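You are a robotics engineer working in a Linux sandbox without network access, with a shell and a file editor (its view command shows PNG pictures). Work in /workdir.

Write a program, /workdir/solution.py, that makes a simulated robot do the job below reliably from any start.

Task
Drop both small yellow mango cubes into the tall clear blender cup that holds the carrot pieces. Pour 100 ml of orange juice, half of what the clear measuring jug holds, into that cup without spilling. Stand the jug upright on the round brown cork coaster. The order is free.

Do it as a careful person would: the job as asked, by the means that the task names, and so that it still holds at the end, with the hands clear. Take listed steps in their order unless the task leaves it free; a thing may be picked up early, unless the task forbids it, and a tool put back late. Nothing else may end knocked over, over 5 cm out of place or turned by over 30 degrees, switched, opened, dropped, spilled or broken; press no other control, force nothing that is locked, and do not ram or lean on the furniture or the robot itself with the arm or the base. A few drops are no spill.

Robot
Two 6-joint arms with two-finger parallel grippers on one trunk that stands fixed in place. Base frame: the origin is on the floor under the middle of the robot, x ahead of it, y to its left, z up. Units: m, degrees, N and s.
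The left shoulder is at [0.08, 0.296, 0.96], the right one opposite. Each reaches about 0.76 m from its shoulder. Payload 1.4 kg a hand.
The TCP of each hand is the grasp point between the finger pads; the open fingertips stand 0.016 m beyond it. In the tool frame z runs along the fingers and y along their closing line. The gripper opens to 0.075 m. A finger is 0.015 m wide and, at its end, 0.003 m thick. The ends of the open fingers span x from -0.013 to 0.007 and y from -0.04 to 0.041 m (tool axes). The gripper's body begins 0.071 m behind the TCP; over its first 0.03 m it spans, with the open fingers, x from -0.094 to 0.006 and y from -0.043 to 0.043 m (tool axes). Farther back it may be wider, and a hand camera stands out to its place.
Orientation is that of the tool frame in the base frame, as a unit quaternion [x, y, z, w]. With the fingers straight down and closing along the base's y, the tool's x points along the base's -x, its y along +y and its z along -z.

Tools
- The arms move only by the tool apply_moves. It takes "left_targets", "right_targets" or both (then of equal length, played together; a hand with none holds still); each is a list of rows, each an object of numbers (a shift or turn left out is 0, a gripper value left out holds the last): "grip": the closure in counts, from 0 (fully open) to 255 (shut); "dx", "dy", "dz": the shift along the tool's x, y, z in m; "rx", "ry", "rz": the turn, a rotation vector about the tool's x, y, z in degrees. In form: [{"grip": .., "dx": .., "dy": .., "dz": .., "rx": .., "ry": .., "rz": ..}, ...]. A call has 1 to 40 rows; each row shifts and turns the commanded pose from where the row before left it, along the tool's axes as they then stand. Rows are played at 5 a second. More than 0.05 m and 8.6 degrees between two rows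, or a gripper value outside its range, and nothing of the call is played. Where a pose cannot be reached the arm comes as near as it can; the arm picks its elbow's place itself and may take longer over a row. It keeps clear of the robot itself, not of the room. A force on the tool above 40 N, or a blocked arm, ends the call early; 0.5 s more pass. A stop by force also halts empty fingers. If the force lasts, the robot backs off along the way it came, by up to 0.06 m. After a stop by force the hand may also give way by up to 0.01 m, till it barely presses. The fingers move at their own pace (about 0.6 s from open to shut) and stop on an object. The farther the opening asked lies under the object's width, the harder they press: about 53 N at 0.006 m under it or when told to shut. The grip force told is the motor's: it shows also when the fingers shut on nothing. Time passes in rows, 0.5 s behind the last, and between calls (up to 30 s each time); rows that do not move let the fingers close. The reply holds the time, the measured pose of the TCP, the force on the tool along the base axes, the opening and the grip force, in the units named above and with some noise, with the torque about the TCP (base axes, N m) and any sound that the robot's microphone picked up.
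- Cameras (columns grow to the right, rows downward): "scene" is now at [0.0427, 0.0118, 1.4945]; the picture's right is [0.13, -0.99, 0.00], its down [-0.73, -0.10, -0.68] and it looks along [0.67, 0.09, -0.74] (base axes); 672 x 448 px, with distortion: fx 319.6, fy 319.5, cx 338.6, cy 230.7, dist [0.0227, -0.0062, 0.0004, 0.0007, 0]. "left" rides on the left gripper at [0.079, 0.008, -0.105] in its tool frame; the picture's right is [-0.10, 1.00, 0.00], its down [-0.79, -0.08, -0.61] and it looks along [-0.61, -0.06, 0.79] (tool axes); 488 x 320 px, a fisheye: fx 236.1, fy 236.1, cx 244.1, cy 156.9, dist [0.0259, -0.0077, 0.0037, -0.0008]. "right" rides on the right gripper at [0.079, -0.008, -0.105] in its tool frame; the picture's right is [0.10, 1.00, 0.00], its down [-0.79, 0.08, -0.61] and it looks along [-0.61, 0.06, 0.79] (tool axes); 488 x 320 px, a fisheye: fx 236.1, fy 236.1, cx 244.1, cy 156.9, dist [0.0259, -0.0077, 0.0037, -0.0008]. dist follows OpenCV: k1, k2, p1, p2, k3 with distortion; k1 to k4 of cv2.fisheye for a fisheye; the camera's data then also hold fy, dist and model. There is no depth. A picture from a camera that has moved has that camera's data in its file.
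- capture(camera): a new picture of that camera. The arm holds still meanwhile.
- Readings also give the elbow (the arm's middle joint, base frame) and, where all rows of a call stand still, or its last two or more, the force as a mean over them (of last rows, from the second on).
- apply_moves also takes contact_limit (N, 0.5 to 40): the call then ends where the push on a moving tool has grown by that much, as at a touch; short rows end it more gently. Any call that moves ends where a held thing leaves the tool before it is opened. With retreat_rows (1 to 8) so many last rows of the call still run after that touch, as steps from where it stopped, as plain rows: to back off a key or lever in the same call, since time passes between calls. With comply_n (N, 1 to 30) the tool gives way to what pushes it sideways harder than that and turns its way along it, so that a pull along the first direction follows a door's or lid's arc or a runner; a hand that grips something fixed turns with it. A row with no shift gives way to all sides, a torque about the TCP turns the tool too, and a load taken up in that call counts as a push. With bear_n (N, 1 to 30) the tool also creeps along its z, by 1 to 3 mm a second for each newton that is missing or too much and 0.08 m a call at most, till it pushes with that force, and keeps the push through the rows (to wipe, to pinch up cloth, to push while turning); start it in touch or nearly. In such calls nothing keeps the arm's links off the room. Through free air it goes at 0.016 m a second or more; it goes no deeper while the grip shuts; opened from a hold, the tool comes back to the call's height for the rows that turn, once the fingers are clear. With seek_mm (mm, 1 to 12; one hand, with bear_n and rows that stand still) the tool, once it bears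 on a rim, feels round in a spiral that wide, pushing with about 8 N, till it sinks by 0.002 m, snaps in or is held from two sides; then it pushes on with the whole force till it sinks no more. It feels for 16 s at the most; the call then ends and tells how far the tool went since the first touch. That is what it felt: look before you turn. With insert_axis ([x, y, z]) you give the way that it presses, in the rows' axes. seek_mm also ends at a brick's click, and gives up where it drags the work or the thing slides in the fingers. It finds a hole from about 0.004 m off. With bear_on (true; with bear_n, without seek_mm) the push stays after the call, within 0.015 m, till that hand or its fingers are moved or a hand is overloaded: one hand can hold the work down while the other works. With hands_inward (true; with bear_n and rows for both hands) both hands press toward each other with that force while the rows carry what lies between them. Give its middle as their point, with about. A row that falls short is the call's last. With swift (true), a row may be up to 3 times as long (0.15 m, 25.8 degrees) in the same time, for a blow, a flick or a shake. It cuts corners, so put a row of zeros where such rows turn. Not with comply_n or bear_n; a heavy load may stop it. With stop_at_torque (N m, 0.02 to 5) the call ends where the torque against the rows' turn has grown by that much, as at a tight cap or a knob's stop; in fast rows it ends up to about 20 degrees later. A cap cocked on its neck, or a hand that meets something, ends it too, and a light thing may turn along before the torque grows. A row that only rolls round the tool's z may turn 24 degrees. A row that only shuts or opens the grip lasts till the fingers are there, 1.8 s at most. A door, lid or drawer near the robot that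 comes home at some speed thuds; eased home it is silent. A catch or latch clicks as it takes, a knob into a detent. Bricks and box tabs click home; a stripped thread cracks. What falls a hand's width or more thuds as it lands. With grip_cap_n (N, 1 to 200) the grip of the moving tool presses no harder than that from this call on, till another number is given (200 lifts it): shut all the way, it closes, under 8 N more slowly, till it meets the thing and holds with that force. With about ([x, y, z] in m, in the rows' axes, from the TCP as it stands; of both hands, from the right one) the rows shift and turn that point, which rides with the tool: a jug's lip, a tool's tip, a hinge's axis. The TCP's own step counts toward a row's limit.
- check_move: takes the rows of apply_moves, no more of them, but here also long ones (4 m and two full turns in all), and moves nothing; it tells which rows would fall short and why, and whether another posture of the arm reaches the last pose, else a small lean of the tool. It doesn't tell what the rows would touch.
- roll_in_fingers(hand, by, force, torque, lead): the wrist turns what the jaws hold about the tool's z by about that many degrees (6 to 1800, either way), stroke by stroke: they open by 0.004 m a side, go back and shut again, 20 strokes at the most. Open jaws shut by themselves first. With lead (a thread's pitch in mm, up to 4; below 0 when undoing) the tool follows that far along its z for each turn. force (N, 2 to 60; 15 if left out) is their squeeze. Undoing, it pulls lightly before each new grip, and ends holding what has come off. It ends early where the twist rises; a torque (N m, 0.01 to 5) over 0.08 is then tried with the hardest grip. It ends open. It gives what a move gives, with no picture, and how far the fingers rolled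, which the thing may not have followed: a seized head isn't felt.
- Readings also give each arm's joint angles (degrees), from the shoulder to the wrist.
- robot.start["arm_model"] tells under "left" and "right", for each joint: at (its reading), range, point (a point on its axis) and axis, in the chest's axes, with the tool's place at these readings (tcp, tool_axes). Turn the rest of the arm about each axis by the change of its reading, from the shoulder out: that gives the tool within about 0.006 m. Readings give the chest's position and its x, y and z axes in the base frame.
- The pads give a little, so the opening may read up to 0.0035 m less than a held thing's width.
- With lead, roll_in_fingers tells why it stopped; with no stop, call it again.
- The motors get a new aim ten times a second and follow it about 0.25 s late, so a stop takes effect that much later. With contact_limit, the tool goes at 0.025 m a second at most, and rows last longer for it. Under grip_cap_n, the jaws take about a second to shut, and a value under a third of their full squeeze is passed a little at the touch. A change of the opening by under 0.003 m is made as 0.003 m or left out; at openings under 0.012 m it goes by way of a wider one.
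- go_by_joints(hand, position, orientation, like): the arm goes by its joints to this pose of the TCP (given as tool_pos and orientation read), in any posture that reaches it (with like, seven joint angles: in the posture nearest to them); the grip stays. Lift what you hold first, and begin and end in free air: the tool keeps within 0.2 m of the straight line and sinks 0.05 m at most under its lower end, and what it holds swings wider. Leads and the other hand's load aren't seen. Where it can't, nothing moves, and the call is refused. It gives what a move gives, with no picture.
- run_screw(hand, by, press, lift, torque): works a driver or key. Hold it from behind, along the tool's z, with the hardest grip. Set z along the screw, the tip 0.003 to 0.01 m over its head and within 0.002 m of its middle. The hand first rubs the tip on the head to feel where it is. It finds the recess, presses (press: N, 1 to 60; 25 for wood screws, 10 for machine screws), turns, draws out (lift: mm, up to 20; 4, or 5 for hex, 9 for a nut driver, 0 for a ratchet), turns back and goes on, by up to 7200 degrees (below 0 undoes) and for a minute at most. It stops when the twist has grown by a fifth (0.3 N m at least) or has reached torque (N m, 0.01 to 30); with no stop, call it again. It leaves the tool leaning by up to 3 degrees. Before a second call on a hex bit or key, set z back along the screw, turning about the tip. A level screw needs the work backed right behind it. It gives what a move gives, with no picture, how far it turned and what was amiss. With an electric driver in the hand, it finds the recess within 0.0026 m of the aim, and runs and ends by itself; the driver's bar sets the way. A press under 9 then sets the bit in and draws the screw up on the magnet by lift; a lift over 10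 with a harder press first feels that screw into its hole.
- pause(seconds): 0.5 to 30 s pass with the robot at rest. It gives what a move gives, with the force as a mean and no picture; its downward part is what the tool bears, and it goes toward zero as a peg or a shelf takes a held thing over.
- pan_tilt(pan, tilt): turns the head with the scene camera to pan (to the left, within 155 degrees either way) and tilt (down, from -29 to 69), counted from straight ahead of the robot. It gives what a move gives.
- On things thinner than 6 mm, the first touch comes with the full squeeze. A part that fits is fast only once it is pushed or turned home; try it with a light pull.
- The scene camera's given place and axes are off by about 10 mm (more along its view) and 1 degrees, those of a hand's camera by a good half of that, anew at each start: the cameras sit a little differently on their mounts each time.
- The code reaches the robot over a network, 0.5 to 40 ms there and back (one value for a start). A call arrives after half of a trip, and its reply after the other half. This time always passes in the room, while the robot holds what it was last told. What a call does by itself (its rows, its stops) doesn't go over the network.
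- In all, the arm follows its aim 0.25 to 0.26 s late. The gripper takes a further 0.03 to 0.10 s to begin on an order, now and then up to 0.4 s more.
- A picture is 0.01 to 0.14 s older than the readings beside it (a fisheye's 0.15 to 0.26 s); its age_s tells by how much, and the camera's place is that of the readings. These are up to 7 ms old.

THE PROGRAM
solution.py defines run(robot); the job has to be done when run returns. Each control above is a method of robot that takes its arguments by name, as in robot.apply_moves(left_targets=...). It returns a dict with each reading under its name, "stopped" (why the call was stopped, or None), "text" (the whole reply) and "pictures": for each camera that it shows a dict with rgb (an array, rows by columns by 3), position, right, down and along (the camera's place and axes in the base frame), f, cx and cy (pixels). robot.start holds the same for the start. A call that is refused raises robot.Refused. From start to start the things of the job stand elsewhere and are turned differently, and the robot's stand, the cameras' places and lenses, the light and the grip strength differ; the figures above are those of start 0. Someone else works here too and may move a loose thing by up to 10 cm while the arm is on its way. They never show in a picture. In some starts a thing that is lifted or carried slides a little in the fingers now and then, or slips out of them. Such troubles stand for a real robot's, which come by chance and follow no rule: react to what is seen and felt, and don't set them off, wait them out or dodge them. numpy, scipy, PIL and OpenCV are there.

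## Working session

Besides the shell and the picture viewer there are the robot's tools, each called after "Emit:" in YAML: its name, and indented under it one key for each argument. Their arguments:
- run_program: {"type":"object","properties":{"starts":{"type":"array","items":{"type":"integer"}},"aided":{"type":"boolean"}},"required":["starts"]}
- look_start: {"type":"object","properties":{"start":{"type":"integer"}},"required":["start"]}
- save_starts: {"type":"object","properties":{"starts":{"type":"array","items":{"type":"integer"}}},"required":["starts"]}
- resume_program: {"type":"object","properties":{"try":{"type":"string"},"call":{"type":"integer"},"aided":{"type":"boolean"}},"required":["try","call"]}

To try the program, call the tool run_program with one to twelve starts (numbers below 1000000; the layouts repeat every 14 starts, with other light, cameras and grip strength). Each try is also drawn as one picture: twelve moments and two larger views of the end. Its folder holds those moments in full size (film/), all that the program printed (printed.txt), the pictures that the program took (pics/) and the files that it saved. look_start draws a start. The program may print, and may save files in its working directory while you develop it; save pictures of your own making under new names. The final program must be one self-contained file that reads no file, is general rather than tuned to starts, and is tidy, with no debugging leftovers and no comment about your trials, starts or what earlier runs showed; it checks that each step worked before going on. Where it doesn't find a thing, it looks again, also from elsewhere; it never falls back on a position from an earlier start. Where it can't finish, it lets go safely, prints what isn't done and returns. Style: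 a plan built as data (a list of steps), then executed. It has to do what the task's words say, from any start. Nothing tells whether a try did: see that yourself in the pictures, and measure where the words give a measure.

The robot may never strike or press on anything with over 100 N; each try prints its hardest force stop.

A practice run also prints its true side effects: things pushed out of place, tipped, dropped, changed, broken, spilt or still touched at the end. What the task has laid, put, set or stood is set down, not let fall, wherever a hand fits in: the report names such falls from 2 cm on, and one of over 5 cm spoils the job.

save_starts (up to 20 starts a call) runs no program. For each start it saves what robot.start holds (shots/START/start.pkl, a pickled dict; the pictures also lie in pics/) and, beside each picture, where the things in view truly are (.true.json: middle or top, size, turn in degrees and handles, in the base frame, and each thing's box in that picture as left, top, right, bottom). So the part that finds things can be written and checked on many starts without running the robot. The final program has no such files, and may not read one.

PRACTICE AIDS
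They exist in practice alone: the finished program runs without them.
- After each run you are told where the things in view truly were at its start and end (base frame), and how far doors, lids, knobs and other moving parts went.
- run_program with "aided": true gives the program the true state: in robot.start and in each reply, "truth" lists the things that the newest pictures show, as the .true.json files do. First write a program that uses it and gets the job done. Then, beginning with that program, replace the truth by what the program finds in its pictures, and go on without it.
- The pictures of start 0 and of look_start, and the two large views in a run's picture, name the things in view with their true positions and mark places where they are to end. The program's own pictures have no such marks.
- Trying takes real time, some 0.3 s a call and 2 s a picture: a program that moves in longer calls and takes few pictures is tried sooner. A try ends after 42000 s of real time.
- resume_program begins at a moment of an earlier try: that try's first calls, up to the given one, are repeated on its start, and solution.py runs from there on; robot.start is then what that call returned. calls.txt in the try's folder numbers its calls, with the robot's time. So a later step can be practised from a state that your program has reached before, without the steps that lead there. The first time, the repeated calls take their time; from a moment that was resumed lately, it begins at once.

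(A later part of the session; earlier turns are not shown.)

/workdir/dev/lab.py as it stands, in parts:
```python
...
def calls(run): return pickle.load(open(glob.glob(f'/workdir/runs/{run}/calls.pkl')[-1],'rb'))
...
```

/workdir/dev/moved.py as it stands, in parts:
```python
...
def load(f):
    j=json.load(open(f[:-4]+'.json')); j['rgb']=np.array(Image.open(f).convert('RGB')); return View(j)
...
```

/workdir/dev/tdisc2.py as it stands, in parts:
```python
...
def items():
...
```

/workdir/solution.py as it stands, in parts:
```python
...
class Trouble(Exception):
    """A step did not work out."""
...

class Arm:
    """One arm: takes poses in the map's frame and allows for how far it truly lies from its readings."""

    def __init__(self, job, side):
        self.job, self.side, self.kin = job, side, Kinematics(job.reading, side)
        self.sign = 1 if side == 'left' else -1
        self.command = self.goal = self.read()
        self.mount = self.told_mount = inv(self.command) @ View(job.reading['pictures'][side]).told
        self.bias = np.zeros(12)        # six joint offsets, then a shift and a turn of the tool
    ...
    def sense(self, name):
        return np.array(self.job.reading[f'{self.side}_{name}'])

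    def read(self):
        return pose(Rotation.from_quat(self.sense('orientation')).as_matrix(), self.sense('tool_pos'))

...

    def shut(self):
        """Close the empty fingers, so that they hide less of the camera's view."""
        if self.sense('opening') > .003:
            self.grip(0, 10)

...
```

Emit:
resume_program:
  try: "079_start506594"
  call: 104

```text
start 506594: the program crashed; ended at 156 s after 2 calls; force stops 1, the hardest at 40 N; side effects: none; picture: runs/080_start506594/film.png
truly, at the start (base frame, m): mango piece middle [0.615, -0.049, 0.933], turned -33.0 degrees; blender cup middle [0.53, 0.099, 0.995], turned -90.0 degrees; mango piece middle [0.685, -0.208, 0.932], turned -95.0 degrees; measuring jug middle [0.587, 0.267, 0.972], turned 89.0 degrees; coaster middle [0.453, -0.196, 0.903], turned -85.0 degrees; carrot piece middle [0.521, 0.104, 0.938], turned -39.0 degrees; carrot piece middle [0.523, 0.086, 0.985], turned 64.0 degrees; carrot piece middle [0.523, 0.093, 0.961], turned -5.0 degrees; carrot piece middle [0.548, 0.11, 0.964], turned 22.0 degrees; carrot piece middle [0.522, 0.099, 0.915], turned 5.0 degrees; carrot piece middle [0.544, 0.103, 0.914], turned 5.0 degrees; carrot piece middle [0.542, 0.084, 0.941], turned 12.0 degrees; top island utensil unit drawer middle [0.552, 0.43, 0.78], slid to 0.0 (shut 0.0, open 0.475)
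truly, at the end (base frame, m): mango piece middle [0.522, 0.124, 0.968], turned -48.0 degrees; blender cup middle [0.53, 0.099, 0.995], turned -90.0 degrees; mango piece middle [0.538, 0.126, 0.985], turned -96.0 degrees; measuring jug middle [0.567, 0.262, 0.972], turned 57.0 degrees; coaster middle [0.453, -0.196, 0.903], turned -85.0 degrees; carrot piece middle [0.548, 0.11, 0.964], turned 22.0 degrees; carrot piece middle [0.523, 0.086, 0.985], turned 64.0 degrees; mango middle [0.729, 0.452, 0.926], turned -21.0 degrees; carrot piece middle [0.523, 0.093, 0.961], turned -4.0 degrees; carrot piece middle [0.521, 0.104, 0.938], turned -39.0 degrees; carrot piece middle [0.542, 0.084, 0.941], turned 12.0 degrees; carrot piece middle [0.544, 0.103, 0.914], turned 5.0 degrees; carrot piece middle [0.522, 0.099, 0.915], turned 5.0 degrees; carrot middle [0.819, 0.166, 0.914], turned 164.0 degrees; carrot end middle [0.807, 0.128, 0.91], turned -93.0 degrees; carrot middle [0.823, 0.085, 0.912], turned -160.0 degrees
truly, parts that move: top island utensil unit drawer slides from 0 (shut) to 475 (open) mm: 0 at the start, 0 to 0 on the way, 0 at the end
clock: 155.6
left_tool_pos: [0.6214, 0.2907, 1.0744]
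left_orientation: [0.237, 0.832, -0.178, 0.47]
left_force: [-7.3, -2.9, -3.4]
left_wrist_torque: [0.01, -0.04, 0.08]
left_opening: 0.0
left_finger_force: 12.8
left_joint angles: [-8.2, 34.0, 0.0, 55.4, 39.3, 52.2, -21.4]
left_elbow: [0.2261, 0.3241, 1.179]
right_tool_pos: [0.2435, -0.4769, 1.1106]
right_orientation: [-0.089, 0.951, 0.006, 0.297]
right_force: [-0.1, -0.5, -0.9]
right_wrist_torque: [-0.02, 0.02, 0.02]
right_opening: 0.0454
right_finger_force: 0.1
right_joint angles: [-55.2, -9.6, 0.0, 84.3, 87.2, 59.9, -61.1]
right_elbow: [0.0462, -0.28, 1.2198]
left joints allow a turn about the tool's z of: [90.0, -140.0]
chest position: [-0.0001, -0.0, 0.96]
chest axes: [[1.0, 0.0, 0.0], [0.0, 1.0, 0.0], [0.0, 0.0, 1.0]]
head pan, tilt: [0.0, 48.1]
stops so far: 1, the hardest at 40 N
Traceback (most recent call last):
  File "solution.py", line 5, in run
    raise SystemError('test only')
SystemError: test only
```

Emit:
resume_program:
  try: "079_start506594"
  call: 103

```text
start 506594: the program crashed; ended at 152 s after 2 calls; force stops 1, the hardest at 40 N; side effects: none; picture: runs/081_start506594/film.png
truly, at the start (base frame, m): mango piece middle [0.615, -0.049, 0.933], turned -33.0 degrees; blender cup middle [0.53, 0.099, 0.995], turned -90.0 degrees; mango piece middle [0.685, -0.208, 0.932], turned -95.0 degrees; measuring jug middle [0.587, 0.267, 0.972], turned 89.0 degrees; coaster middle [0.453, -0.196, 0.903], turned -85.0 degrees; carrot piece middle [0.521, 0.104, 0.938], turned -39.0 degrees; carrot piece middle [0.523, 0.086, 0.985], turned 64.0 degrees; carrot piece middle [0.523, 0.093, 0.961], turned -5.0 degrees; carrot piece middle [0.548, 0.11, 0.964], turned 22.0 degrees; carrot piece middle [0.522, 0.099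, 0.915], turned 5.0 degrees; carrot piece middle [0.544, 0.103, 0.914], turned 5.0 degrees; carrot piece middle [0.542, 0.084, 0.941], turned 12.0 degrees; top island utensil unit drawer middle [0.552, 0.43, 0.78], slid to 0.0 (shut 0.0, open 0.475)
truly, at the end (base frame, m): mango piece middle [0.522, 0.124, 0.968], turned -48.0 degrees; blender cup middle [0.53, 0.099, 0.995], turned -90.0 degrees; mango piece middle [0.538, 0.126, 0.985], turned -96.0 degrees; measuring jug middle [0.567, 0.262, 0.972], turned 57.0 degrees; coaster middle [0.453, -0.196, 0.903], turned -85.0 degrees; carrot piece middle [0.548, 0.11, 0.964], turned 22.0 degrees; carrot piece middle [0.523, 0.086, 0.985], turned 64.0 degrees; carrot piece middle [0.521, 0.104, 0.938], turned -39.0 degrees; carrot piece middle [0.523, 0.093, 0.961], turned -4.0 degrees; carrot piece middle [0.542, 0.084, 0.941], turned 12.0 degrees; carrot piece middle [0.522, 0.099, 0.915], turned 5.0 degrees; mango middle [0.729, 0.452, 0.926], turned -21.0 degrees; top island utensil unit drawer middle [0.552, 0.43, 0.78], slid to 0.0 (shut 0.0, open 0.475); carrot middle [0.819, 0.166, 0.914], turned 164.0 degrees; carrot end middle [0.807, 0.128, 0.91], turned -93.0 degrees; carrot middle [0.823, 0.085, 0.912], turned -160.0 degrees
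truly, parts that move: top island utensil unit drawer slides from 0 (shut) to 475 (open) mm: 0 at the start, 0 to 0 on the way, 0 at the end
clock: 151.6
left_tool_pos: [0.5623, 0.3035, 1.0521]
left_orientation: [-0.271, 0.829, 0.145, 0.467]
left_force: [-0.6, -0.3, -0.2]
left_wrist_torque: [0.03, -0.01, 0.02]
left_opening: 0.0098
left_finger_force: 0.1
left_joint angles: [9.1, 18.1, 0.0, 82.6, 29.9, 126.8, 27.9]
left_elbow: [0.1611, 0.2841, 1.211]
right_tool_pos: [0.2435, -0.4769, 1.1106]
right_orientation: [-0.089, 0.951, 0.006, 0.297]
right_force: [-0.1, -0.6, -0.9]
right_wrist_torque: [-0.02, 0.01, 0.02]
right_opening: 0.0454
right_finger_force: 0.1
right_joint angles: [-55.2, -9.6, 0.0, 84.3, 87.2, 59.9, -61.1]
right_elbow: [0.0462, -0.28, 1.2198]
left joints allow a turn about the tool's z of: [150.0, -90.0]
chest position: [-0.0001, -0.0, 0.96]
chest axes: [[1.0, 0.0, 0.0], [0.0, 1.0, 0.0], [0.0, 0.0, 1.0]]
head pan, tilt: [0.0, 48.1]
stops so far: 1, the hardest at 40 N
stopped in row 8 (left hand): the force on the tool passed its limit at 40 N (the readings are from after the stop); the commanded pose is now the measured one
Traceback (most recent call last):
  File "solution.py", line 5, in run
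    raise SystemError('test only')
SystemError: test only
```

Emit:
resume_program:
  try: "079_start506594"
  call: 102

```text
start 506594: the program crashed; ended at 149 s after 2 calls; force stops 0; side effects: jug is still touched; picture: runs/082_start506594/film.png
truly, at the start (base frame, m): mango piece middle [0.615, -0.049, 0.933], turned -33.0 degrees; blender cup middle [0.53, 0.099, 0.995], turned -90.0 degrees; mango piece middle [0.685, -0.208, 0.932], turned -95.0 degrees; measuring jug middle [0.587, 0.267, 0.972], turned 89.0 degrees; coaster middle [0.453, -0.196, 0.903], turned -85.0 degrees; carrot piece middle [0.521, 0.104, 0.938], turned -39.0 degrees; carrot piece middle [0.523, 0.086, 0.985], turned 64.0 degrees; carrot piece middle [0.523, 0.093, 0.961], turned -5.0 degrees; carrot piece middle [0.548, 0.11, 0.964], turned 22.0 degrees; carrot piece middle [0.522, 0.099, 0.915], turned 5.0 degrees; carrot piece middle [0.544, 0.103, 0.914], turned 5.0 degrees; carrot piece middle [0.542, 0.084, 0.941], turned 12.0 degrees; top island utensil unit drawer middle [0.552, 0.43, 0.78], slid to 0.0 (shut 0.0, open 0.475)
truly, at the end (base frame, m): mango piece middle [0.522, 0.124, 0.968], turned -48.0 degrees; blender cup middle [0.53, 0.099, 0.995], turned -90.0 degrees; mango piece middle [0.538, 0.126, 0.985], turned -96.0 degrees; measuring jug middle [0.585, 0.266, 0.973], turned 85.0 degrees; coaster middle [0.453, -0.196, 0.903], turned -85.0 degrees; carrot piece middle [0.548, 0.11, 0.964], turned 22.0 degrees; carrot piece middle [0.521, 0.104, 0.938], turned -39.0 degrees; carrot piece middle [0.523, 0.086, 0.985], turned 64.0 degrees; carrot piece middle [0.523, 0.093, 0.961], turned -4.0 degrees; carrot piece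 middle [0.542, 0.084, 0.941], turned 12.0 degrees; carrot piece middle [0.522, 0.099, 0.915], turned 5.0 degrees; mango middle [0.729, 0.452, 0.926], turned -21.0 degrees; top island utensil unit drawer middle [0.552, 0.43, 0.78], slid to 0.0 (shut 0.0, open 0.475); carrot middle [0.819, 0.166, 0.914], turned 164.0 degrees; carrot end middle [0.807, 0.128, 0.91], turned -93.0 degrees; carrot middle [0.823, 0.085, 0.912], turned -160.0 degrees
truly, parts that move: top island utensil unit drawer slides from 0 (shut) to 475 (open) mm: 0 at the start, 0 to 0 on the way, 0 at the end
clock: 149.1
left_tool_pos: [0.5637, 0.2998, 1.0237]
left_orientation: [-0.267, 0.831, 0.135, 0.468]
left_force: [-0.7, -0.3, 0.4]
left_mean force: [-0.21, 0.14, 0.21]
left_wrist_torque: [-0.1, 0.06, -0.01]
left_opening: 0.0072
left_finger_force: 32.8
left_joint angles: [9.2, 18.0, 0.0, 89.1, 23.1, 125.6, 27.9]
left_elbow: [0.16, 0.2839, 1.2108]
right_tool_pos: [0.2433, -0.4767, 1.1108]
right_orientation: [-0.089, 0.951, 0.006, 0.297]
right_force: [-0.5, 1.4, -0.8]
right_mean force: [-0.27, 1.25, -1.13]
right_wrist_torque: [-0.04, -0.01, -0.01]
right_opening: 0.0454
right_finger_force: 0.0
right_joint angles: [-55.3, -9.6, 0.0, 84.3, 87.2, 59.9, -61.1]
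right_elbow: [0.0459, -0.2799, 1.2201]
left joints allow a turn about the tool's z of: [150.0, -90.0]
chest position: [-0.0001, -0.0, 0.96]
chest axes: [[1.0, 0.0, 0.0], [0.0, 1.0, 0.0], [0.0, 0.0, 1.0]]
head pan, tilt: [0.0, 48.1]
Traceback (most recent call last):
  File "solution.py", line 5, in run
    raise SystemError('test only')
SystemError: test only
```

```bash
cd /workdir/dev; cat parts/*.py > ../solution.py; md5sum ../solution.py; ls -d ../runs/08*
```

```text
451643b4b3dbe2ae29aaf9e22b0b82c5  ../solution.py
../runs/080_start506594
../runs/081_start506594
../runs/082_start506594
```

```bash
cd /workdir/dev; cat > ff.py <<'E'
import glob,pickle,numpy as np
rows=[]
for f in sorted(glob.glob('/workdir/runs/*/calls.pkl')):
    run=f.split('/')[3]
    if int(run[:3])<40: continue
    try: C=pickle.load(open(f,'rb'))
    except Exception as e: continue
    for side in 'left','right':
        hold=False;F=[]
        for i,c in enumerate(C):
            r=c.get('kw',{}).get(side+'_targets')
            if r and any('grip' in x for x in r):
                g=[x['grip'] for x in r if 'grip' in x][-1]
                hold = g==255 and c['kw'].get('grip_cap_n')==25
            if hold and side+'_opening' in c:
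                rows.append((run,side,i,c[side+'_opening'],c.get(side+'_finger_force'),c.get('stopped')))
print(len(rows),len({r[0] for r in rows}))
H=[r for r in rows if r[3]>=.002]
f=np.array([r[4] for r in H]);o=np.array([r[3] for r in H])
print('force pct',np.percentile(f,[0,.1,1,50,100]),'opening',np.percentile(o,[0,.1,1,50,99,100]))
for r in sorted(H,key=lambda r:r[4])[:25]: print(r)
print([r for r in rows if r[5]][:20])
E
python3 ff.py; grep -n "opening') < .002" parts/*.py
```

```text
0 0
parts/50_job.py:488:        if arm.sense('opening') < .002:
parts/50_job.py:690:            if arm.jug is not None and arm.sense('opening') < .002:Traceback (most recent call last):
  File "/workdir/dev/ff.py", line 20, in <module>
    print('force pct',np.percentile(f,[0,.1,1,50,100]),'opening',np.percentile(o,[0,.1,1,50,99,100]))
                      ~~~~~~~~~~~~~^^^^^^^^^^^^^^^^^^^
    return _quantile_unchecked(
        a, q, axis, out, overwrite_input, method, keepdims, weights)
    return _ureduce(a,
                    func=_quantile_ureduce_func,
    ...<5 lines>...
                    overwrite_input=overwrite_input,
                    method=method)
    r = func(a, **kwargs)
    result = _quantile(arr,
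                       quantiles=q,
    ...<2 lines>...
                       out=out,
                       weights=wgt)
    slices_having_nans = np.isnan(arr[-1, ...])
                                  ~~~^^^^^^^^^
IndexError: index -1 is out of bounds for axis 0 with size 0
```

```bash
cd /workdir/dev; ls ../runs/*/calls.pkl | cut -d/ -f3 | cut -c1-3 | sort | uniq -c | tr '\n' ' '; python3 - <<'E'
import pickle,glob
f=sorted(glob.glob('/workdir/runs/*/calls.pkl'))[-1];print(f)
C=pickle.load(open(f,'rb'));print(len(C));c=C[30];print({k:(v if k!='kw' else {a:(b if not isinstance(b,list) else b[:1]) for a,b in v.items()}) for k,v in c.items() if k!='text'})
E
```

```text
      4 006       3 007       3 008       4 009       5 010       6 011       1 013       7 014       4 024       8 025 /workdir/runs/025_start36/calls.pkl
175
{'stopped': None, 'clock': 42.9, 'left_tool_pos': [0.2453, 0.4761, 1.1122], 'left_orientation': [0.087, 0.951, -0.007, 0.298], 'left_force': [0.0, -1.6, -1.1], 'left_wrist_torque': [-0.02, 0.04, -0.02], 'left_opening': 0.0749, 'left_finger_force': 0.1, 'left_joint angles': [-54.9, -9.4, 0.0, 83.8, 87.2, 60.0, -60.4], 'left_elbow': [0.047, 0.2811, 1.22], 'right_tool_pos': [0.5855, -0.056, 1.1028], 'right_orientation': [-0.198, 0.835, 0.113, 0.501], 'right_force': [1.3, 1.6, -0.9], 'right_wrist_torque': [0.0, -0.03, -0.01], 'right_opening': 0.0161, 'right_finger_force': 5.4, 'right_joint angles': [24.6, 28.0, 0.0, 61.5, 28.7, 88.8, -1.2], 'right_elbow': [0.1909, -0.24, 1.1931], "right joints allow a turn about the tool's z of": [120.0, -110.0], 'chest position': [-0.0, -0.0001, 0.9599], 'chest axes': [[1.0, 0.0, 0.0], [0.0, 1.0, 0.0], [0.0, 0.0, 1.0]], 'head pan, tilt': [-0.1, 48.0], 'n': 31, 'name': 'apply_moves', 'kw': {'right_targets': [{'dx':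 -0.001273503568607337, 'dy': 5.587354079783502e-05, 'dz': -0.0007824416281409924, 'rx': 0.0034675487520609526, 'ry': -0.22892896325128662, 'rz': 0.034260724200159624}]}, 'at': ['works', 'drop_cube', 'settle', 'follow', '_send']}
```

```bash
cd /workdir/dev; sed -i 's/if int(run\[:3\])<40: continue/if int(run[:3])<9: continue/' ff.py; sed -i "s/hold = g==255 and c\['kw'\].get('grip_cap_n')==25/hold = g==255 and c['kw'].get('grip_cap_n',0)>=20/" ff.py; python3 ff.py
```

```text
1515 33
force pct [20.2    20.4498 20.798  38.3    54.4   ] opening [0.0041 0.0041 0.0044 0.0071 0.0086 0.0095]
('024_start13', 'right', 148, 0.0059, 20.2, None)
('024_start13', 'right', 141, 0.0059, 20.4, None)
('024_start13', 'right', 117, 0.0062, 20.5, None)
('024_start13', 'right', 142, 0.0059, 20.5, None)
('024_start13', 'right', 149, 0.0059, 20.5, None)
('024_start13', 'right', 152, 0.0059, 20.5, None)
('024_start13', 'right', 129, 0.0062, 20.6, None)
('024_start13', 'right', 146, 0.0059, 20.6, None)
('025_start27', 'right', 167, 0.0048, 20.6, None)
('025_start27', 'right', 171, 0.0048, 20.6, None)
('025_start27', 'right', 176, 0.0048, 20.6, None)
('025_start27', 'right', 178, 0.0048, 20.6, None)
('024_start13', 'right', 150, 0.0059, 20.7, None)
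('024_start13', 'right', 151, 0.0059, 20.7, None)
('025_start27', 'right', 169, 0.0048, 20.7, None)
('024_start13', 'right', 125, 0.0062, 20.8, None)
('024_start13', 'right', 145, 0.0059, 20.8, None)
('025_start27', 'right', 174, 0.0048, 20.8, None)
('024_start13', 'right', 116, 0.0062, 20.9, None)
('024_start13', 'right', 140, 0.0062, 20.9, None)
('024_start13', 'right', 99, 0.0074, 21.0, None)
('024_start13', 'right', 108, 0.0062, 21.0, None)
('024_start13', 'right', 110, 0.0062, 21.0, None)
('024_start13', 'right', 133, 0.0062, 21.0, None)
('024_start13', 'right', 138, 0.0062, 21.0, None)
[('011_start5', 'left', 82, 0.0, 0.0, 'stopped in row 3 (left hand): the held thing left the tool; the commanded pose is now the measured one'), ('024_start13', 'left', 36, 0.0, 44.1, 'stopped in row 7 (left hand): the held thing left the tool; the commanded pose is now the measured one'), ('025_start26', 'left', 92, 0.0, 26.1, 'stopped in row 10 (left hand): the held thing left the tool; the commanded pose is now the measured one'), ('025_start26', 'left', 156, 0.0, 44.9, 'stopped in row 12 (left hand): the held thing left the tool; the commanded pose is now the measured one')]
```

```bash
cd /workdir/dev; python3 - <<'E'
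import glob,re
def sub(f,a,b):
    s=open(f).read();assert s.count(a)==1,(f,a,s.count(a));open(f,'w').write(s.replace(a,b))
armf=[f for f in glob.glob('parts/*.py') if 'class Arm' in open(f).read()][0]
sub(armf,'''    def shut(self):
''','''    def has_lost_jug(self):
        """Fingers that lose the jug's wall close on nothing, or stand slack where a stop has halted them."""
        return self.jug is not None and (self.sense('opening') < .002 or self.sense('finger_force') < 5)

    def shut(self):
''')
sub('parts/50_job.py',"        if arm.sense('opening') < .002:\n            raise Trouble('the jug has left","        if arm.has_lost_jug():\n            raise Trouble('the jug has left")
sub('parts/50_job.py',"if arm.jug is not None and arm.sense('opening') < .002:","if arm.has_lost_jug():")
E
cat parts/*.py > ../solution.py; diff old/solution_final_g.py ../solution.py; python3 lint.py; python3 -c "import runpy;runpy.run_path('/workdir/solution.py');print('imports ok')"; cp ../solution.py old/solution_final_h.py; md5sum ../solution.py; python3 -c "
import random
random.seed(11)
out=[]
for k in [7,8,9,10,11,12,13,0,1,2,3,4,5,6]:
    while True:
        s=random.randrange(2000,999999)
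        if s%14==k: out.append(s);break
print(out)"
```

```text
823a824,827
>     def has_lost_jug(self):
>         """Fingers that lose the jug's wall close on nothing, or stand slack where a stop has halted them."""
>         return self.jug is not None and (self.sense('opening') < .002 or self.sense('finger_force') < 5)
> 
1402c1406
<         if arm.sense('opening') < .002:
---
>         if arm.has_lost_jug():
1604c1608
<             if arm.jug is not None and arm.sense('opening') < .002:
---
>             if arm.has_lost_jug():
unused set() long []
imports ok
377d9253b13613537e03c4843814dceb  ../solution.py
[100695, 45914, 556047, 924290, 817905, 463930, 307033, 407288, 494817, 745334, 418729, 78586, 595747, 769446]
```

Emit:
run_program:
  starts: [100695,45914,556047,924290,817905,463930,307033]

```text
start 100695: the program ran to its end; ended at 251 s after 157 calls; force stops 0; side effects: none; picture: runs/083_start100695/film.png
truly, at the start (base frame, m): mango piece middle [0.623, 0.08, 0.933], turned 131.0 degrees; blender cup middle [0.53, 0.199, 0.995], turned -90.0 degrees; mango piece middle [0.665, -0.081, 0.932], turned 164.0 degrees; measuring jug middle [0.574, 0.391, 0.972], turned -7.0 degrees; coaster middle [0.406, 0.144, 0.903], turned 118.0 degrees; carrot piece middle [0.523, 0.186, 0.985], turned 64.0 degrees; carrot piece middle [0.523, 0.193, 0.961], turned -5.0 degrees; carrot piece middle [0.521, 0.204, 0.938], turned -39.0 degrees; carrot piece middle [0.522, 0.199, 0.915], turned 5.0 degrees; carrot piece middle [0.548, 0.21, 0.964], turned 22.0 degrees; carrot piece middle [0.542, 0.184, 0.941], turned 12.0 degrees; carrot piece middle [0.544, 0.203, 0.914], turned 5.0 degrees; top island storage unit drawer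 middle [0.552, -0.57, 0.78], slid to 0.0 (shut 0.0, open 0.475); top island utensil unit drawer middle [0.552, 0.53, 0.78], slid to 0.0 (shut 0.0, open 0.475)
truly, at the end (base frame, m): blender cup middle [0.53, 0.199, 0.995], turned -90.0 degrees; measuring jug middle [0.414, 0.128, 0.978], turned -84.0 degrees; coaster middle [0.406, 0.144, 0.903], turned 118.0 degrees; carrot piece middle [0.523, 0.186, 0.985], turned 64.0 degrees; carrot piece middle [0.521, 0.204, 0.938], turned -38.0 degrees; carrot piece middle [0.523, 0.193, 0.961], turned -4.0 degrees; carrot piece middle [0.548, 0.209, 0.964], turned 23.0 degrees
truly, parts that move: top island storage unit drawer slides from 0 (shut) to 475 (open) mm: 0 at the start, 0 to 0 on the way, 0 at the end; top island utensil unit drawer slides from 0 (shut) to 475 (open) mm: 0 at the start, 0 to 0 on the way, 0 at the end
Cubes dropped: 2. Juice poured, as seen in the jug: 103 ml.

start 45914: the program ran to its end; ended at 307 s after 200 calls; force stops 0; side effects: none; picture: runs/083_start45914/film.png
truly, at the start (base frame, m): mango piece middle [0.651, -0.158, 0.933], turned -71.0 degrees; blender cup middle [0.58, -0.051, 0.995], turned -90.0 degrees; mango piece middle [0.67, -0.295, 0.932], turned -171.0 degrees; measuring jug middle [0.591, 0.287, 0.972], turned 108.0 degrees; coaster middle [0.441, -0.302, 0.903], turned -55.0 degrees; top island utensil unit drawer middle [0.602, 0.28, 0.78], slid to 0.0 (shut 0.0, open 0.475); carrot piece middle [0.572, -0.051, 0.915], turned 5.0 degrees; carrot piece middle [0.573, -0.057, 0.961], turned -5.0 degrees; carrot piece middle [0.573, -0.064, 0.985], turned 64.0 degrees; carrot piece middle [0.571, -0.046, 0.938], turned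 -39.0 degrees; carrot piece middle [0.592, -0.066, 0.941], turned 12.0 degrees; carrot piece middle [0.594, -0.047, 0.914], turned 5.0 degrees; second island utensil unit drawer middle [0.602, 0.28, 0.636], slid to 0.0 (shut 0.0, open 0.475); carrot piece middle [0.598, -0.04, 0.964], turned 22.0 degrees; right island crockery cupboard door middle [0.404, -0.419, 0.511], turned to 0.0 degrees (shut 0.0, open 108.0); left island crockery cupboard door middle [0.404, -0.121, 0.511], turned to 0.0 degrees (shut 0.0, open 108.0)
truly, at the end (base frame, m): blender cup middle [0.58, -0.051, 0.995], turned -90.0 degrees; measuring jug middle [0.453, -0.29, 0.978], turned 59.0 degrees; coaster middle [0.441, -0.302, 0.903], turned -55.0 degrees
truly, parts that move: top island utensil unit drawer slides from 0 (shut) to 475 (open) mm: 0 at the start, 0 to 0 on the way, 0 at the end; second island utensil unit drawer slides from 0 (shut) to 475 (open) mm: 0 at the start, 0 to 0 on the way, 0 at the end; right island crockery cupboard door turns from 0 (shut) to 108 (open) degrees: 0 at the start, 0 to 0 on the way, 0 at the end; left island crockery cupboard door turns from 0 (shut) to 108 (open) degrees: 0 at the start, 0 to 0 on the way, 0 at the end
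Cubes dropped: 2. Juice poured, as seen in the jug: 102 ml.

start 556047: the program ran to its end; ended at 346 s after 226 calls; force stops 0; side effects: none; picture: runs/083_start556047/film.png
truly, at the start (base frame, m): mango piece middle [0.623, -0.106, 0.933], turned -149.0 degrees; blender cup middle [0.53, -0.001, 0.995], turned -90.0 degrees; mango piece middle [0.63, -0.307, 0.932], turned 130.0 degrees; measuring jug middle [0.554, 0.173, 0.972], turned 39.0 degrees; coaster middle [0.407, -0.174, 0.903], turned -161.0 degrees; top island utensil unit drawer middle [0.552, 0.33, 0.78], slid to 0.0 (shut 0.0, open 0.475); carrot piece middle [0.521, 0.004, 0.938], turned -39.0 degrees; carrot piece middle [0.548, 0.01, 0.964], turned 22.0 degrees; carrot piece middle [0.523, -0.007, 0.961], turned -5.0 degrees; carrot piece middle [0.523, -0.014, 0.985], turned 64.0 degrees; carrot piece middle [0.522, -0.001, 0.915], turned 5.0 degrees; carrot piece middle [0.544, 0.003, 0.914], turned 5.0 degrees; carrot piece middle [0.542, -0.016, 0.941], turned 12.0 degrees; mango middle [0.729, 0.352, 0.926], turned -21.0 degrees
truly, at the end (base frame, m): blender cup middle [0.53, -0.001, 0.995], turned -90.0 degrees; measuring jug middle [0.401, -0.192, 0.978], turned -116.0 degrees; coaster middle [0.407, -0.174, 0.903], turned -161.0 degrees
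truly, parts that move: top island utensil unit drawer slides from 0 (shut) to 475 (open) mm: 0 at the start, 0 to 0 on the way, 0 at the end
Trying to pour 100 ml of juice into the blender cup: stopped in row 9 (left hand): the held thing left the tool; the commanded pose is now the measured one.
Cubes dropped: 2. Juice poured, as seen in the jug: 97 ml.

start 924290: the program ran to its end; ended at 309 s after 208 calls; force stops 0; side effects: none; picture: runs/083_start924290/film.png
truly, at the start (base frame, m): mango piece middle [0.609, -0.257, 0.933], turned 88.0 degrees; blender cup middle [0.53, -0.001, 0.995], turned -90.0 degrees; mango piece middle [0.648, -0.314, 0.932], turned -28.0 degrees; measuring jug middle [0.463, 0.274, 0.972], turned -126.0 degrees; coaster middle [0.46, -0.232, 0.903], turned 105.0 degrees; top island utensil unit drawer middle [0.552, 0.33, 0.78], slid to 0.0 (shut 0.0, open 0.475); mango middle [0.729, 0.352, 0.926], turned -21.0 degrees
truly, at the end (base frame, m): blender cup middle [0.53, -0.001, 0.995], turned -90.0 degrees; measuring jug middle [0.469, -0.217, 0.978], turned 69.0 degrees; coaster middle [0.46, -0.232, 0.903], turned 105.0 degrees
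truly, parts that move: top island utensil unit drawer slides from 0 (shut) to 475 (open) mm: 0 at the start, 0 to 0 on the way, 0 at the end; second island utensil unit drawer slides from 0 (shut) to 475 (open) mm: 0 at the start, 0 to 0 on the way, 0 at the end
Cubes dropped: 2. Juice poured, as seen in the jug: 95 ml.

start 817905: the program ran to its end; ended at 258 s after 173 calls; force stops 0; side effects: none; picture: runs/083_start817905/film.png
truly, at the start (base frame, m): mango piece middle [0.594, -0.187, 0.933], turned 10.0 degrees; blender cup middle [0.53, -0.001, 0.995], turned -90.0 degrees; mango piece middle [0.657, -0.282, 0.932], turned -167.0 degrees; measuring jug middle [0.418, 0.196, 0.972], turned 142.0 degrees; coaster middle [0.499, -0.257, 0.903], turned 80.0 degrees; top island utensil unit drawer middle [0.552, 0.33, 0.78], slid to 0.0 (shut 0.0, open 0.475); carrot piece middle [0.521, 0.004, 0.938], turned -39.0 degrees; carrot piece middle [0.548, 0.01, 0.964], turned 22.0 degrees; carrot piece middle [0.523, -0.007, 0.961], turned -5.0 degrees; carrot piece middle [0.523, -0.014, 0.985], turned 64.0 degrees; carrot piece middle [0.522, -0.001, 0.915], turned 5.0 degrees; carrot piece middle [0.544, 0.003, 0.914], turned 5.0 degrees; carrot piece middle [0.542, -0.016, 0.941], turned 12.0 degrees; mango middle [0.729, 0.352, 0.926], turned -21.0 degrees
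truly, at the end (base frame, m): blender cup middle [0.53, -0.001, 0.995], turned -90.0 degrees; measuring jug middle [0.506, -0.241, 0.978], turned 77.0 degrees; coaster middle [0.499, -0.257, 0.903], turned 80.0 degrees
truly, parts that move: top island utensil unit drawer slides from 0 (shut) to 475 (open) mm: 0 at the start, 0 to 0 on the way, 0 at the end
Cubes dropped: 2. Juice poured, as seen in the jug: 97 ml.

start 463930: the program ran to its end; ended at 413 s after 266 calls; force stops 0; side effects: none; picture: runs/083_start463930/film.png
truly, at the start (base frame, m): mango piece middle [0.644, -0.175, 0.933], turned 59.0 degrees; blender cup middle [0.58, 0.049, 0.995], turned -90.0 degrees; mango piece middle [0.717, -0.244, 0.932], turned 142.0 degrees; measuring jug middle [0.618, 0.231, 0.972], turned 108.0 degrees; coaster middle [0.428, 0.021, 0.903], turned 15.0 degrees; top island utensil unit drawer middle [0.602, 0.38, 0.78], slid to 0.0 (shut 0.0, open 0.475); carrot piece middle [0.571, 0.054, 0.938], turned -39.0 degrees; carrot piece middle [0.572, 0.049, 0.915], turned 5.0 degrees; carrot piece middle [0.573, 0.043, 0.961], turned -5.0 degrees; carrot piece middle [0.594, 0.053, 0.914], turned 5.0 degrees; carrot piece middle [0.598, 0.06, 0.964], turned 22.0 degrees; right island crockery cupboard door middle [0.404, -0.319, 0.511], turned to 0.0 degrees (shut 0.0, open 108.0); carrot piece middle [0.573, 0.036, 0.985], turned 64.0 degrees; carrot piece middle [0.592, 0.034, 0.941], turned 12.0 degrees; second island utensil unit drawer middle [0.602, 0.38, 0.636], slid to 0.0 (shut 0.0, open 0.475)
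truly, at the end (base frame, m): blender cup middle [0.58, 0.049, 0.995], turned -90.0 degrees; measuring jug middle [0.427, 0.04, 0.978], turned 107.0 degrees; coaster middle [0.428, 0.021, 0.903], turned 15.0 degrees
truly, parts that move: top island utensil unit drawer slides from 0 (shut) to 475 (open) mm: 0 at the start, 0 to 0 on the way, 0 at the end; right island crockery cupboard door turns from 0 (shut) to 108 (open) degrees: 0 at the start, 0 to 0 on the way, 0 at the end; second island utensil unit drawer slides from 0 (shut) to 475 (open) mm: 0 at the start, 0 to 0 on the way, 0 at the end
Trying to pour 100 ml of juice into the blender cup: the jug has slid down to the fingertips.
Cubes dropped: 2. Juice poured, as seen in the jug: 101 ml.

start 307033: the program ran to its end; ended at 311 s after 209 calls; force stops 0; side effects: none; picture: runs/083_start307033/film.png
truly, at the start (base frame, m): mango piece middle [0.673, -0.261, 0.933], turned -83.0 degrees; blender cup middle [0.58, -0.001, 0.995], turned -90.0 degrees; mango piece middle [0.734, -0.292, 0.932], turned 176.0 degrees; measuring jug middle [0.562, 0.225, 0.972], turned 79.0 degrees; coaster middle [0.521, -0.199, 0.903], turned -78.0 degrees; top island utensil unit drawer middle [0.602, 0.33, 0.78], slid to 0.0 (shut 0.0, open 0.475); second island utensil unit drawer middle [0.602, 0.33, 0.636], slid to 0.0 (shut 0.0, open 0.475); right island crockery cupboard door middle [0.404, -0.369, 0.511], turned to 0.0 degrees (shut 0.0, open 108.0); carrot piece middle [0.571, 0.004, 0.938], turned -39.0 degrees; carrot piece middle [0.572, -0.001, 0.915], turned 5.0 degrees; carrot piece middle [0.573, -0.007, 0.961], turned -5.0 degrees; carrot piece middle [0.573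, -0.014, 0.985], turned 64.0 degrees; carrot piece middle [0.592, -0.016, 0.941], turned 12.0 degrees; carrot piece middle [0.594, 0.003, 0.914], turned 5.0 degrees; carrot piece middle [0.598, 0.01, 0.964], turned 22.0 degrees
truly, at the end (base frame, m): blender cup middle [0.58, -0.001, 0.995], turned -90.0 degrees; measuring jug middle [0.525, -0.186, 0.978], turned 80.0 degrees; coaster middle [0.521, -0.199, 0.903], turned -78.0 degrees
truly, parts that move: top island utensil unit drawer slides from 0 (shut) to 475 (open) mm: 0 at the start, 0 to 0 on the way, 0 at the end; second island utensil unit drawer slides from 0 (shut) to 475 (open) mm: 0 at the start, 0 to 0 on the way, 0 at the end; right island crockery cupboard door turns from 0 (shut) to 108 (open) degrees: 0 at the start, 0 to 0 on the way, 0 at the end
Cubes dropped: 2. Juice poured, as seen in the jug: 99 ml.
```

```bash
cd /workdir/dev; md5sum ../solution.py; cat parts/*.py | md5sum; ls -d ../runs/08*; python3 verify.py '083_*'
```

```text
377d9253b13613537e03c4843814dceb  ../solution.py
377d9253b13613537e03c4843814dceb  -
../runs/080_start506594
../runs/081_start506594
../runs/082_start506594
../runs/083_start100695
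../runs/083_start307033
../runs/083_start45914
../runs/083_start463930
../runs/083_start556047
../runs/083_start817905
../runs/083_start924290
083_start100695 cup level 53.8 mm -> about 93 ml
083_start307033 cup level 55.1 mm -> about 95 ml
083_start45914 cup level 59.2 mm -> about 103 ml
083_start463930 cup level 58.4 mm -> about 102 ml
083_start556047 cup level 58.2 mm -> about 101 ml
083_start817905 cup level 56.2 mm -> about 97 ml
083_start924290 cup level 58.2 mm -> about 101 ml
```

View /workdir/pics/z.png

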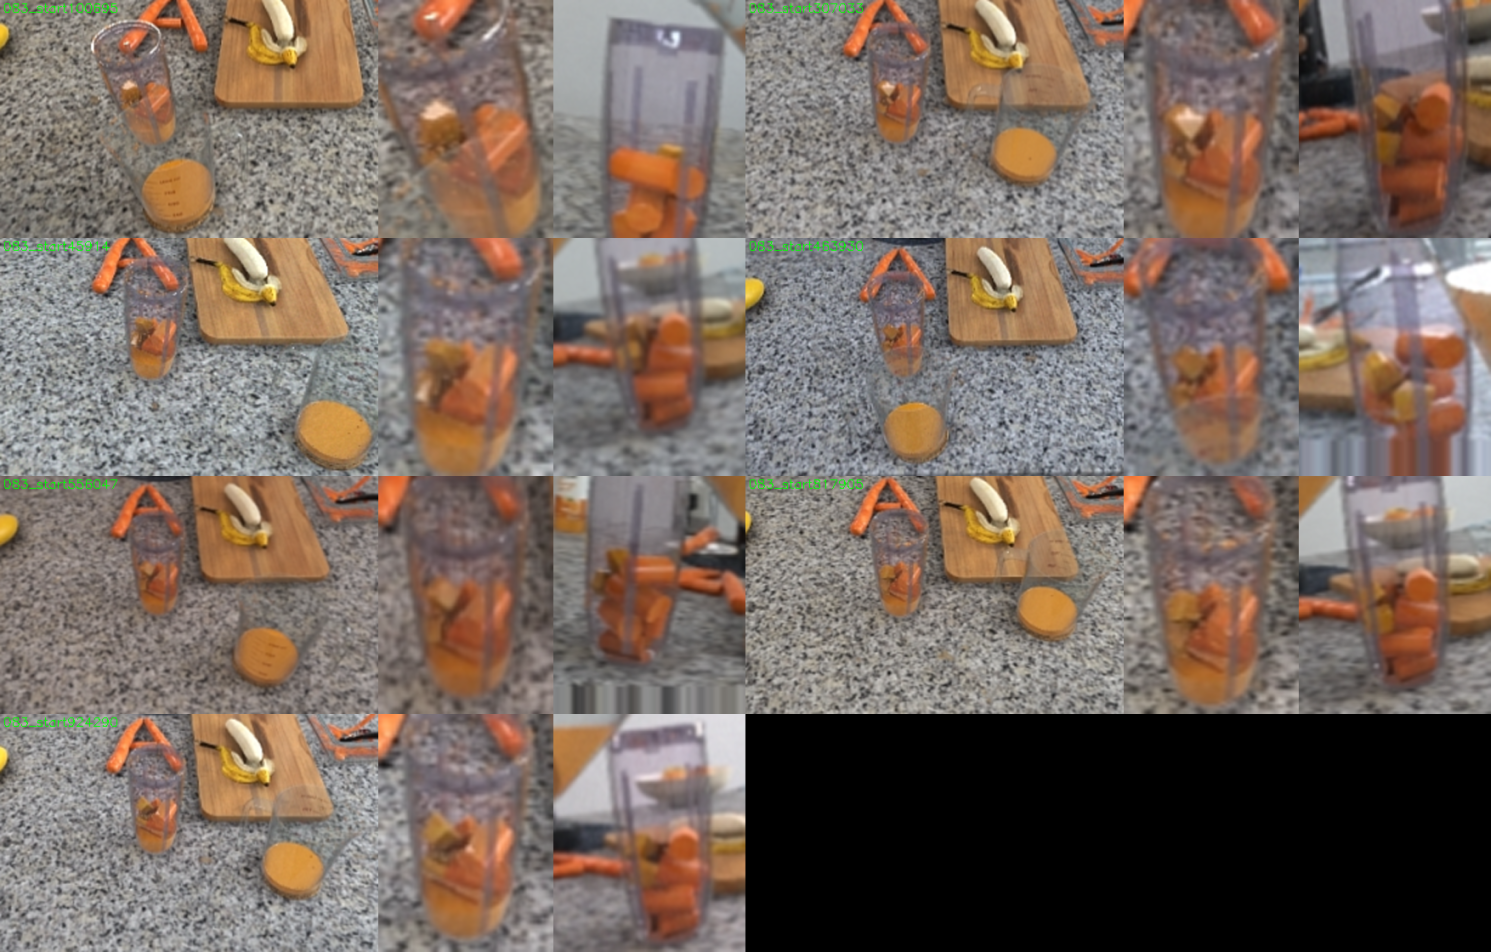

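Emit:
run_program:
  starts: [407288,494817,745334,418729,78586,595747,769446]

```text
start 407288: the program ran to its end; ended at 326 s after 212 calls; force stops 0; side effects: none; picture: runs/084_start407288/film.png
truly, at the start (base frame, m): mango piece middle [0.627, -0.159, 0.933], turned 178.0 degrees; blender cup middle [0.53, -0.001, 0.995], turned -90.0 degrees; mango piece middle [0.593, -0.296, 0.932], turned 89.0 degrees; measuring jug middle [0.436, 0.229, 0.972], turned 75.0 degrees; coaster middle [0.411, -0.034, 0.903], turned 107.0 degrees; carrot piece middle [0.521, 0.004, 0.938], turned -39.0 degrees; carrot piece middle [0.523, -0.007, 0.961], turned -5.0 degrees; carrot piece middle [0.523, -0.014, 0.985], turned 64.0 degrees; carrot piece middle [0.548, 0.01, 0.964], turned 22.0 degrees; carrot piece middle [0.522, -0.001, 0.915], turned 5.0 degrees; carrot piece middle [0.544, 0.003, 0.914], turned 5.0 degrees; top island utensil unit drawer middle [0.552, 0.33, 0.78], slid to 0.0 (shut 0.0, open 0.475); carrot piece middle [0.542, -0.016, 0.941], turned 12.0 degrees
truly, at the end (base frame, m): blender cup middle [0.53, -0.001, 0.995], turned -90.0 degrees; measuring jug middle [0.411, -0.051, 0.978], turned -94.0 degrees; coaster middle [0.411, -0.034, 0.903], turned 107.0 degrees
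truly, parts that move: top island utensil unit drawer slides from 0 (shut) to 475 (open) mm: 0 at the start, 0 to 0 on the way, 0 at the end; second island utensil unit drawer slides from 0 (shut) to 475 (open) mm: 0 at the start, 0 to 0 on the way, 0 at the end
Cubes dropped: 2. Juice poured, as seen in the jug: 104 ml.

start 494817: the program ran to its end; ended at 255 s after 168 calls; force stops 0; side effects: none; picture: runs/084_start494817/film.png
truly, at the start (base frame, m): mango piece middle [0.606, -0.175, 0.933], turned 140.0 degrees; blender cup middle [0.53, -0.051, 0.995], turned -90.0 degrees; mango piece middle [0.655, -0.339, 0.932], turned 11.0 degrees; measuring jug middle [0.523, 0.139, 0.972], turned -130.0 degrees; coaster middle [0.412, -0.193, 0.903], turned 45.0 degrees; top island utensil unit drawer middle [0.552, 0.28, 0.78], slid to 0.0 (shut 0.0, open 0.475); carrot piece middle [0.521, -0.046, 0.938], turned -39.0 degrees; carrot piece middle [0.523, -0.057, 0.961], turned -5.0 degrees; carrot piece middle [0.548, -0.04, 0.964], turned 22.0 degrees; carrot piece middle [0.523, -0.064, 0.985], turned 64.0 degrees; carrot piece middle [0.522, -0.051, 0.915], turned 5.0 degrees; carrot piece middle [0.544, -0.047, 0.914], turned 5.0 degrees; carrot piece middle [0.542, -0.066, 0.941], turned 12.0 degrees; mango middle [0.729, 0.302, 0.926], turned -21.0 degrees
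truly, at the end (base frame, m): blender cup middle [0.53, -0.051, 0.995], turned -90.0 degrees; measuring jug middle [0.402, -0.211, 0.978], turned -116.0 degrees; coaster middle [0.412, -0.193, 0.903], turned 45.0 degrees
truly, parts that move: top island utensil unit drawer slides from 0 (shut) to 475 (open) mm: 0 at the start, 0 to 0 on the way, 0 at the end
Cubes dropped: 2. Juice poured, as seen in the jug: 102 ml.

start 745334: the program ran to its end; ended at 306 s after 201 calls; force stops 0; side effects: none; picture: runs/084_start745334/film.png
truly, at the start (base frame, m): mango piece middle [0.603, -0.109, 0.933], turned 162.0 degrees; blender cup middle [0.53, -0.001, 0.995], turned -90.0 degrees; mango piece middle [0.652, -0.312, 0.932], turned 12.0 degrees; measuring jug middle [0.511, 0.273, 0.972], turned 75.0 degrees; coaster middle [0.355, -0.218, 0.903], turned 92.0 degrees; top island utensil unit drawer middle [0.552, 0.33, 0.78], slid to 0.0 (shut 0.0, open 0.475); carrot piece middle [0.521, 0.004, 0.938], turned -39.0 degrees; carrot piece middle [0.548, 0.01, 0.964], turned 22.0 degrees; carrot piece middle [0.523, -0.007, 0.961], turned -5.0 degrees; carrot piece middle [0.523, -0.014, 0.985], turned 64.0 degrees; carrot piece middle [0.522, -0.001, 0.915], turned 5.0 degrees; carrot piece middle [0.544, 0.003, 0.914], turned 5.0 degrees; carrot piece middle [0.542, -0.016, 0.941], turned 12.0 degrees; mango middle [0.729, 0.352, 0.926], turned -21.0 degrees
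truly, at the end (base frame, m): blender cup middle [0.53, -0.001, 0.995], turned -90.0 degrees; measuring jug middle [0.358, -0.2, 0.978], turned 79.0 degrees; coaster middle [0.355, -0.218, 0.903], turned 92.0 degrees
truly, parts that move: top island utensil unit drawer slides from 0 (shut) to 475 (open) mm: 0 at the start, 0 to 0 on the way, 0 at the end; second island utensil unit drawer slides from 0 (shut) to 475 (open) mm: 0 at the start, 0 to 0 on the way, 0 at the end
Cubes dropped: 2. Juice poured, as seen in the jug: 94 ml.

start 418729: the program ran to its end; ended at 401 s after 255 calls; force stops 0; side effects: none; picture: runs/084_start418729/film.png
truly, at the start (base frame, m): mango piece middle [0.603, -0.217, 0.933], turned 136.0 degrees; blender cup middle [0.53, -0.051, 0.995], turned -90.0 degrees; mango piece middle [0.614, -0.34, 0.932], turned 119.0 degrees; measuring jug middle [0.428, 0.115, 0.972], turned -114.0 degrees; coaster middle [0.5, -0.231, 0.903], turned 102.0 degrees; top island utensil unit drawer middle [0.552, 0.28, 0.78], slid to 0.0 (shut 0.0, open 0.475); carrot piece middle [0.521, -0.046, 0.938], turned -39.0 degrees; carrot piece middle [0.548, -0.04, 0.964], turned 22.0 degrees; carrot piece middle [0.523, -0.057, 0.961], turned -5.0 degrees; carrot piece middle [0.523, -0.064, 0.985], turned 64.0 degrees; carrot piece middle [0.522, -0.051, 0.915], turned 5.0 degrees; mango middle [0.729, 0.302, 0.926], turned -21.0 degrees; carrot piece middle [0.544, -0.047, 0.914], turned 5.0 degrees; carrot piece middle [0.542, -0.066, 0.941], turned 12.0 degrees
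truly, at the end (base frame, m): blender cup middle [0.53, -0.051, 0.995], turned -90.0 degrees; measuring jug middle [0.506, -0.215, 0.978], turned 79.0 degrees; coaster middle [0.5, -0.231, 0.903], turned 101.0 degrees
truly, parts that move: top island utensil unit drawer slides from 0 (shut) to 475 (open) mm: 0 at the start, 0 to 0 on the way, 0 at the end
Trying to pour 100 ml of juice into the blender cup: stopped in row 1 (left hand): the held thing left the tool; the commanded pose is now the measured one.
Trying to pour 100 ml of juice into the blender cup: stopped in row 10 (left hand): the held thing left the tool; the commanded pose is now the measured one.
Cubes dropped: 2. Juice poured, as seen in the jug: 97 ml.

start 78586: the program ran to its end; ended at 409 s after 262 calls; force stops 0; side effects: none; picture: runs/084_start78586/film.png
truly, at the start (base frame, m): mango piece middle [0.615, -0.049, 0.933], turned -33.0 degrees; blender cup middle [0.53, 0.099, 0.995], turned -90.0 degrees; mango piece middle [0.685, -0.208, 0.932], turned -95.0 degrees; measuring jug middle [0.587, 0.267, 0.972], turned 89.0 degrees; coaster middle [0.453, -0.196, 0.903], turned -85.0 degrees; carrot piece middle [0.521, 0.104, 0.938], turned -39.0 degrees; carrot piece middle [0.523, 0.086, 0.985], turned 64.0 degrees; carrot piece middle [0.523, 0.093, 0.961], turned -5.0 degrees; carrot piece middle [0.548, 0.11, 0.964], turned 22.0 degrees; carrot piece middle [0.522, 0.099, 0.915], turned 5.0 degrees; carrot piece middle [0.544, 0.103, 0.914], turned 5.0 degrees; carrot piece middle [0.542, 0.084, 0.941], turned 12.0 degrees; top island utensil unit drawer middle [0.552, 0.43, 0.78], slid to 0.0 (shut 0.0, open 0.475)
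truly, at the end (base frame, m): blender cup middle [0.53, 0.099, 0.995], turned -90.0 degrees; measuring jug middle [0.457, -0.18, 0.978], turned 78.0 degrees; coaster middle [0.453, -0.196, 0.903], turned -85.0 degrees
truly, parts that move: top island utensil unit drawer slides from 0 (shut) to 475 (open) mm: 0 at the start, 0 to 0 on the way, 0 at the end
Trying to pour 100 ml of juice into the blender cup: the jug has slid down to the fingertips.
Cubes dropped: 2. Juice poured, as seen in the jug: 99 ml.

start 595747: the program ran to its end; ended at 380 s after 254 calls; force stops 0; side effects: none; picture: runs/084_start595747/film.png
truly, at the start (base frame, m): mango piece middle [0.641, -0.088, 0.933], turned 91.0 degrees; blender cup middle [0.58, 0.049, 0.995], turned -90.0 degrees; mango piece middle [0.643, -0.229, 0.932], turned 65.0 degrees; measuring jug middle [0.522, 0.27, 0.972], turned 25.0 degrees; coaster middle [0.476, -0.132, 0.903], turned 34.0 degrees; top island utensil unit drawer middle [0.602, 0.38, 0.78], slid to 0.0 (shut 0.0, open 0.475); right island crockery cupboard door middle [0.404, -0.319, 0.511], turned to 0.0 degrees (shut 0.0, open 108.0); second island utensil unit drawer middle [0.602, 0.38, 0.636], slid to 0.0 (shut 0.0, open 0.475); carrot piece middle [0.571, 0.054, 0.938], turned -39.0 degrees; carrot piece middle [0.572, 0.049, 0.915], turned 5.0 degrees; carrot piece middle [0.594, 0.053, 0.914], turned 5.0 degrees; carrot piece middle [0.573, 0.043, 0.961], turned -5.0 degrees; carrot piece middle [0.573, 0.036, 0.985], turned 64.0 degrees; carrot piece middle [0.598, 0.06, 0.964], turned 22.0 degrees; carrot piece middle [0.592, 0.034, 0.941], turned 12.0 degrees
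truly, at the end (base frame, m): blender cup middle [0.58, 0.049, 0.995], turned -90.0 degrees; measuring jug middle [0.474, -0.146, 0.978], turned -103.0 degrees; coaster middle [0.476, -0.132, 0.903], turned 34.0 degrees
truly, parts that move: top island utensil unit drawer slides from 0 (shut) to 475 (open) mm: 0 at the start, 0 to 0 on the way, 0 at the end; right island crockery cupboard door turns from 0 (shut) to 108 (open) degrees: 0 at the start, 0 to 0 on the way, 0 at the end; second island utensil unit drawer slides from 0 (shut) to 475 (open) mm: 0 at the start, 0 to 0 on the way, 0 at the end
Trying to pour 100 ml of juice into the blender cup: the blender cup has moved.
Cubes dropped: 2. Juice poured, as seen in the jug: 96 ml.

start 769446: the program ran to its end; ended at 311 s after 202 calls; force stops 0; side effects: none; picture: runs/084_start769446/film.png
truly, at the start (base frame, m): mango piece middle [0.612, -0.049, 0.933], turned 147.0 degrees; blender cup middle [0.53, 0.099, 0.995], turned -90.0 degrees; mango piece middle [0.684, -0.195, 0.932], turned 35.0 degrees; measuring jug middle [0.542, 0.299, 0.972], turned 62.0 degrees; coaster middle [0.416, 0.085, 0.903], turned -9.0 degrees; carrot piece middle [0.521, 0.104, 0.938], turned -39.0 degrees; carrot piece middle [0.523, 0.086, 0.985], turned 64.0 degrees; carrot piece middle [0.523, 0.093, 0.961], turned -5.0 degrees; carrot piece middle [0.548, 0.11, 0.964], turned 22.0 degrees; carrot piece middle [0.522, 0.099, 0.915], turned 5.0 degrees; carrot piece middle [0.544, 0.103, 0.914], turned 5.0 degrees; carrot piece middle [0.542, 0.084, 0.941], turned 12.0 degrees; top island utensil unit drawer middle [0.552, 0.43, 0.78], slid to 0.0 (shut 0.0, open 0.475)
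truly, at the end (base frame, m): blender cup middle [0.53, 0.099, 0.995], turned -90.0 degrees; measuring jug middle [0.422, 0.07, 0.978], turned -84.0 degrees; coaster middle [0.416, 0.085, 0.903], turned -9.0 degrees
truly, parts that move: top island utensil unit drawer slides from 0 (shut) to 475 (open) mm: 0 at the start, 0 to 0 on the way, 0 at the end; second island utensil unit drawer slides from 0 (shut) to 475 (open) mm: 0 at the start, 0 to 0 on the way, 0 at the end
Cubes dropped: 2. Juice poured, as seen in the jug: 93 ml.
```

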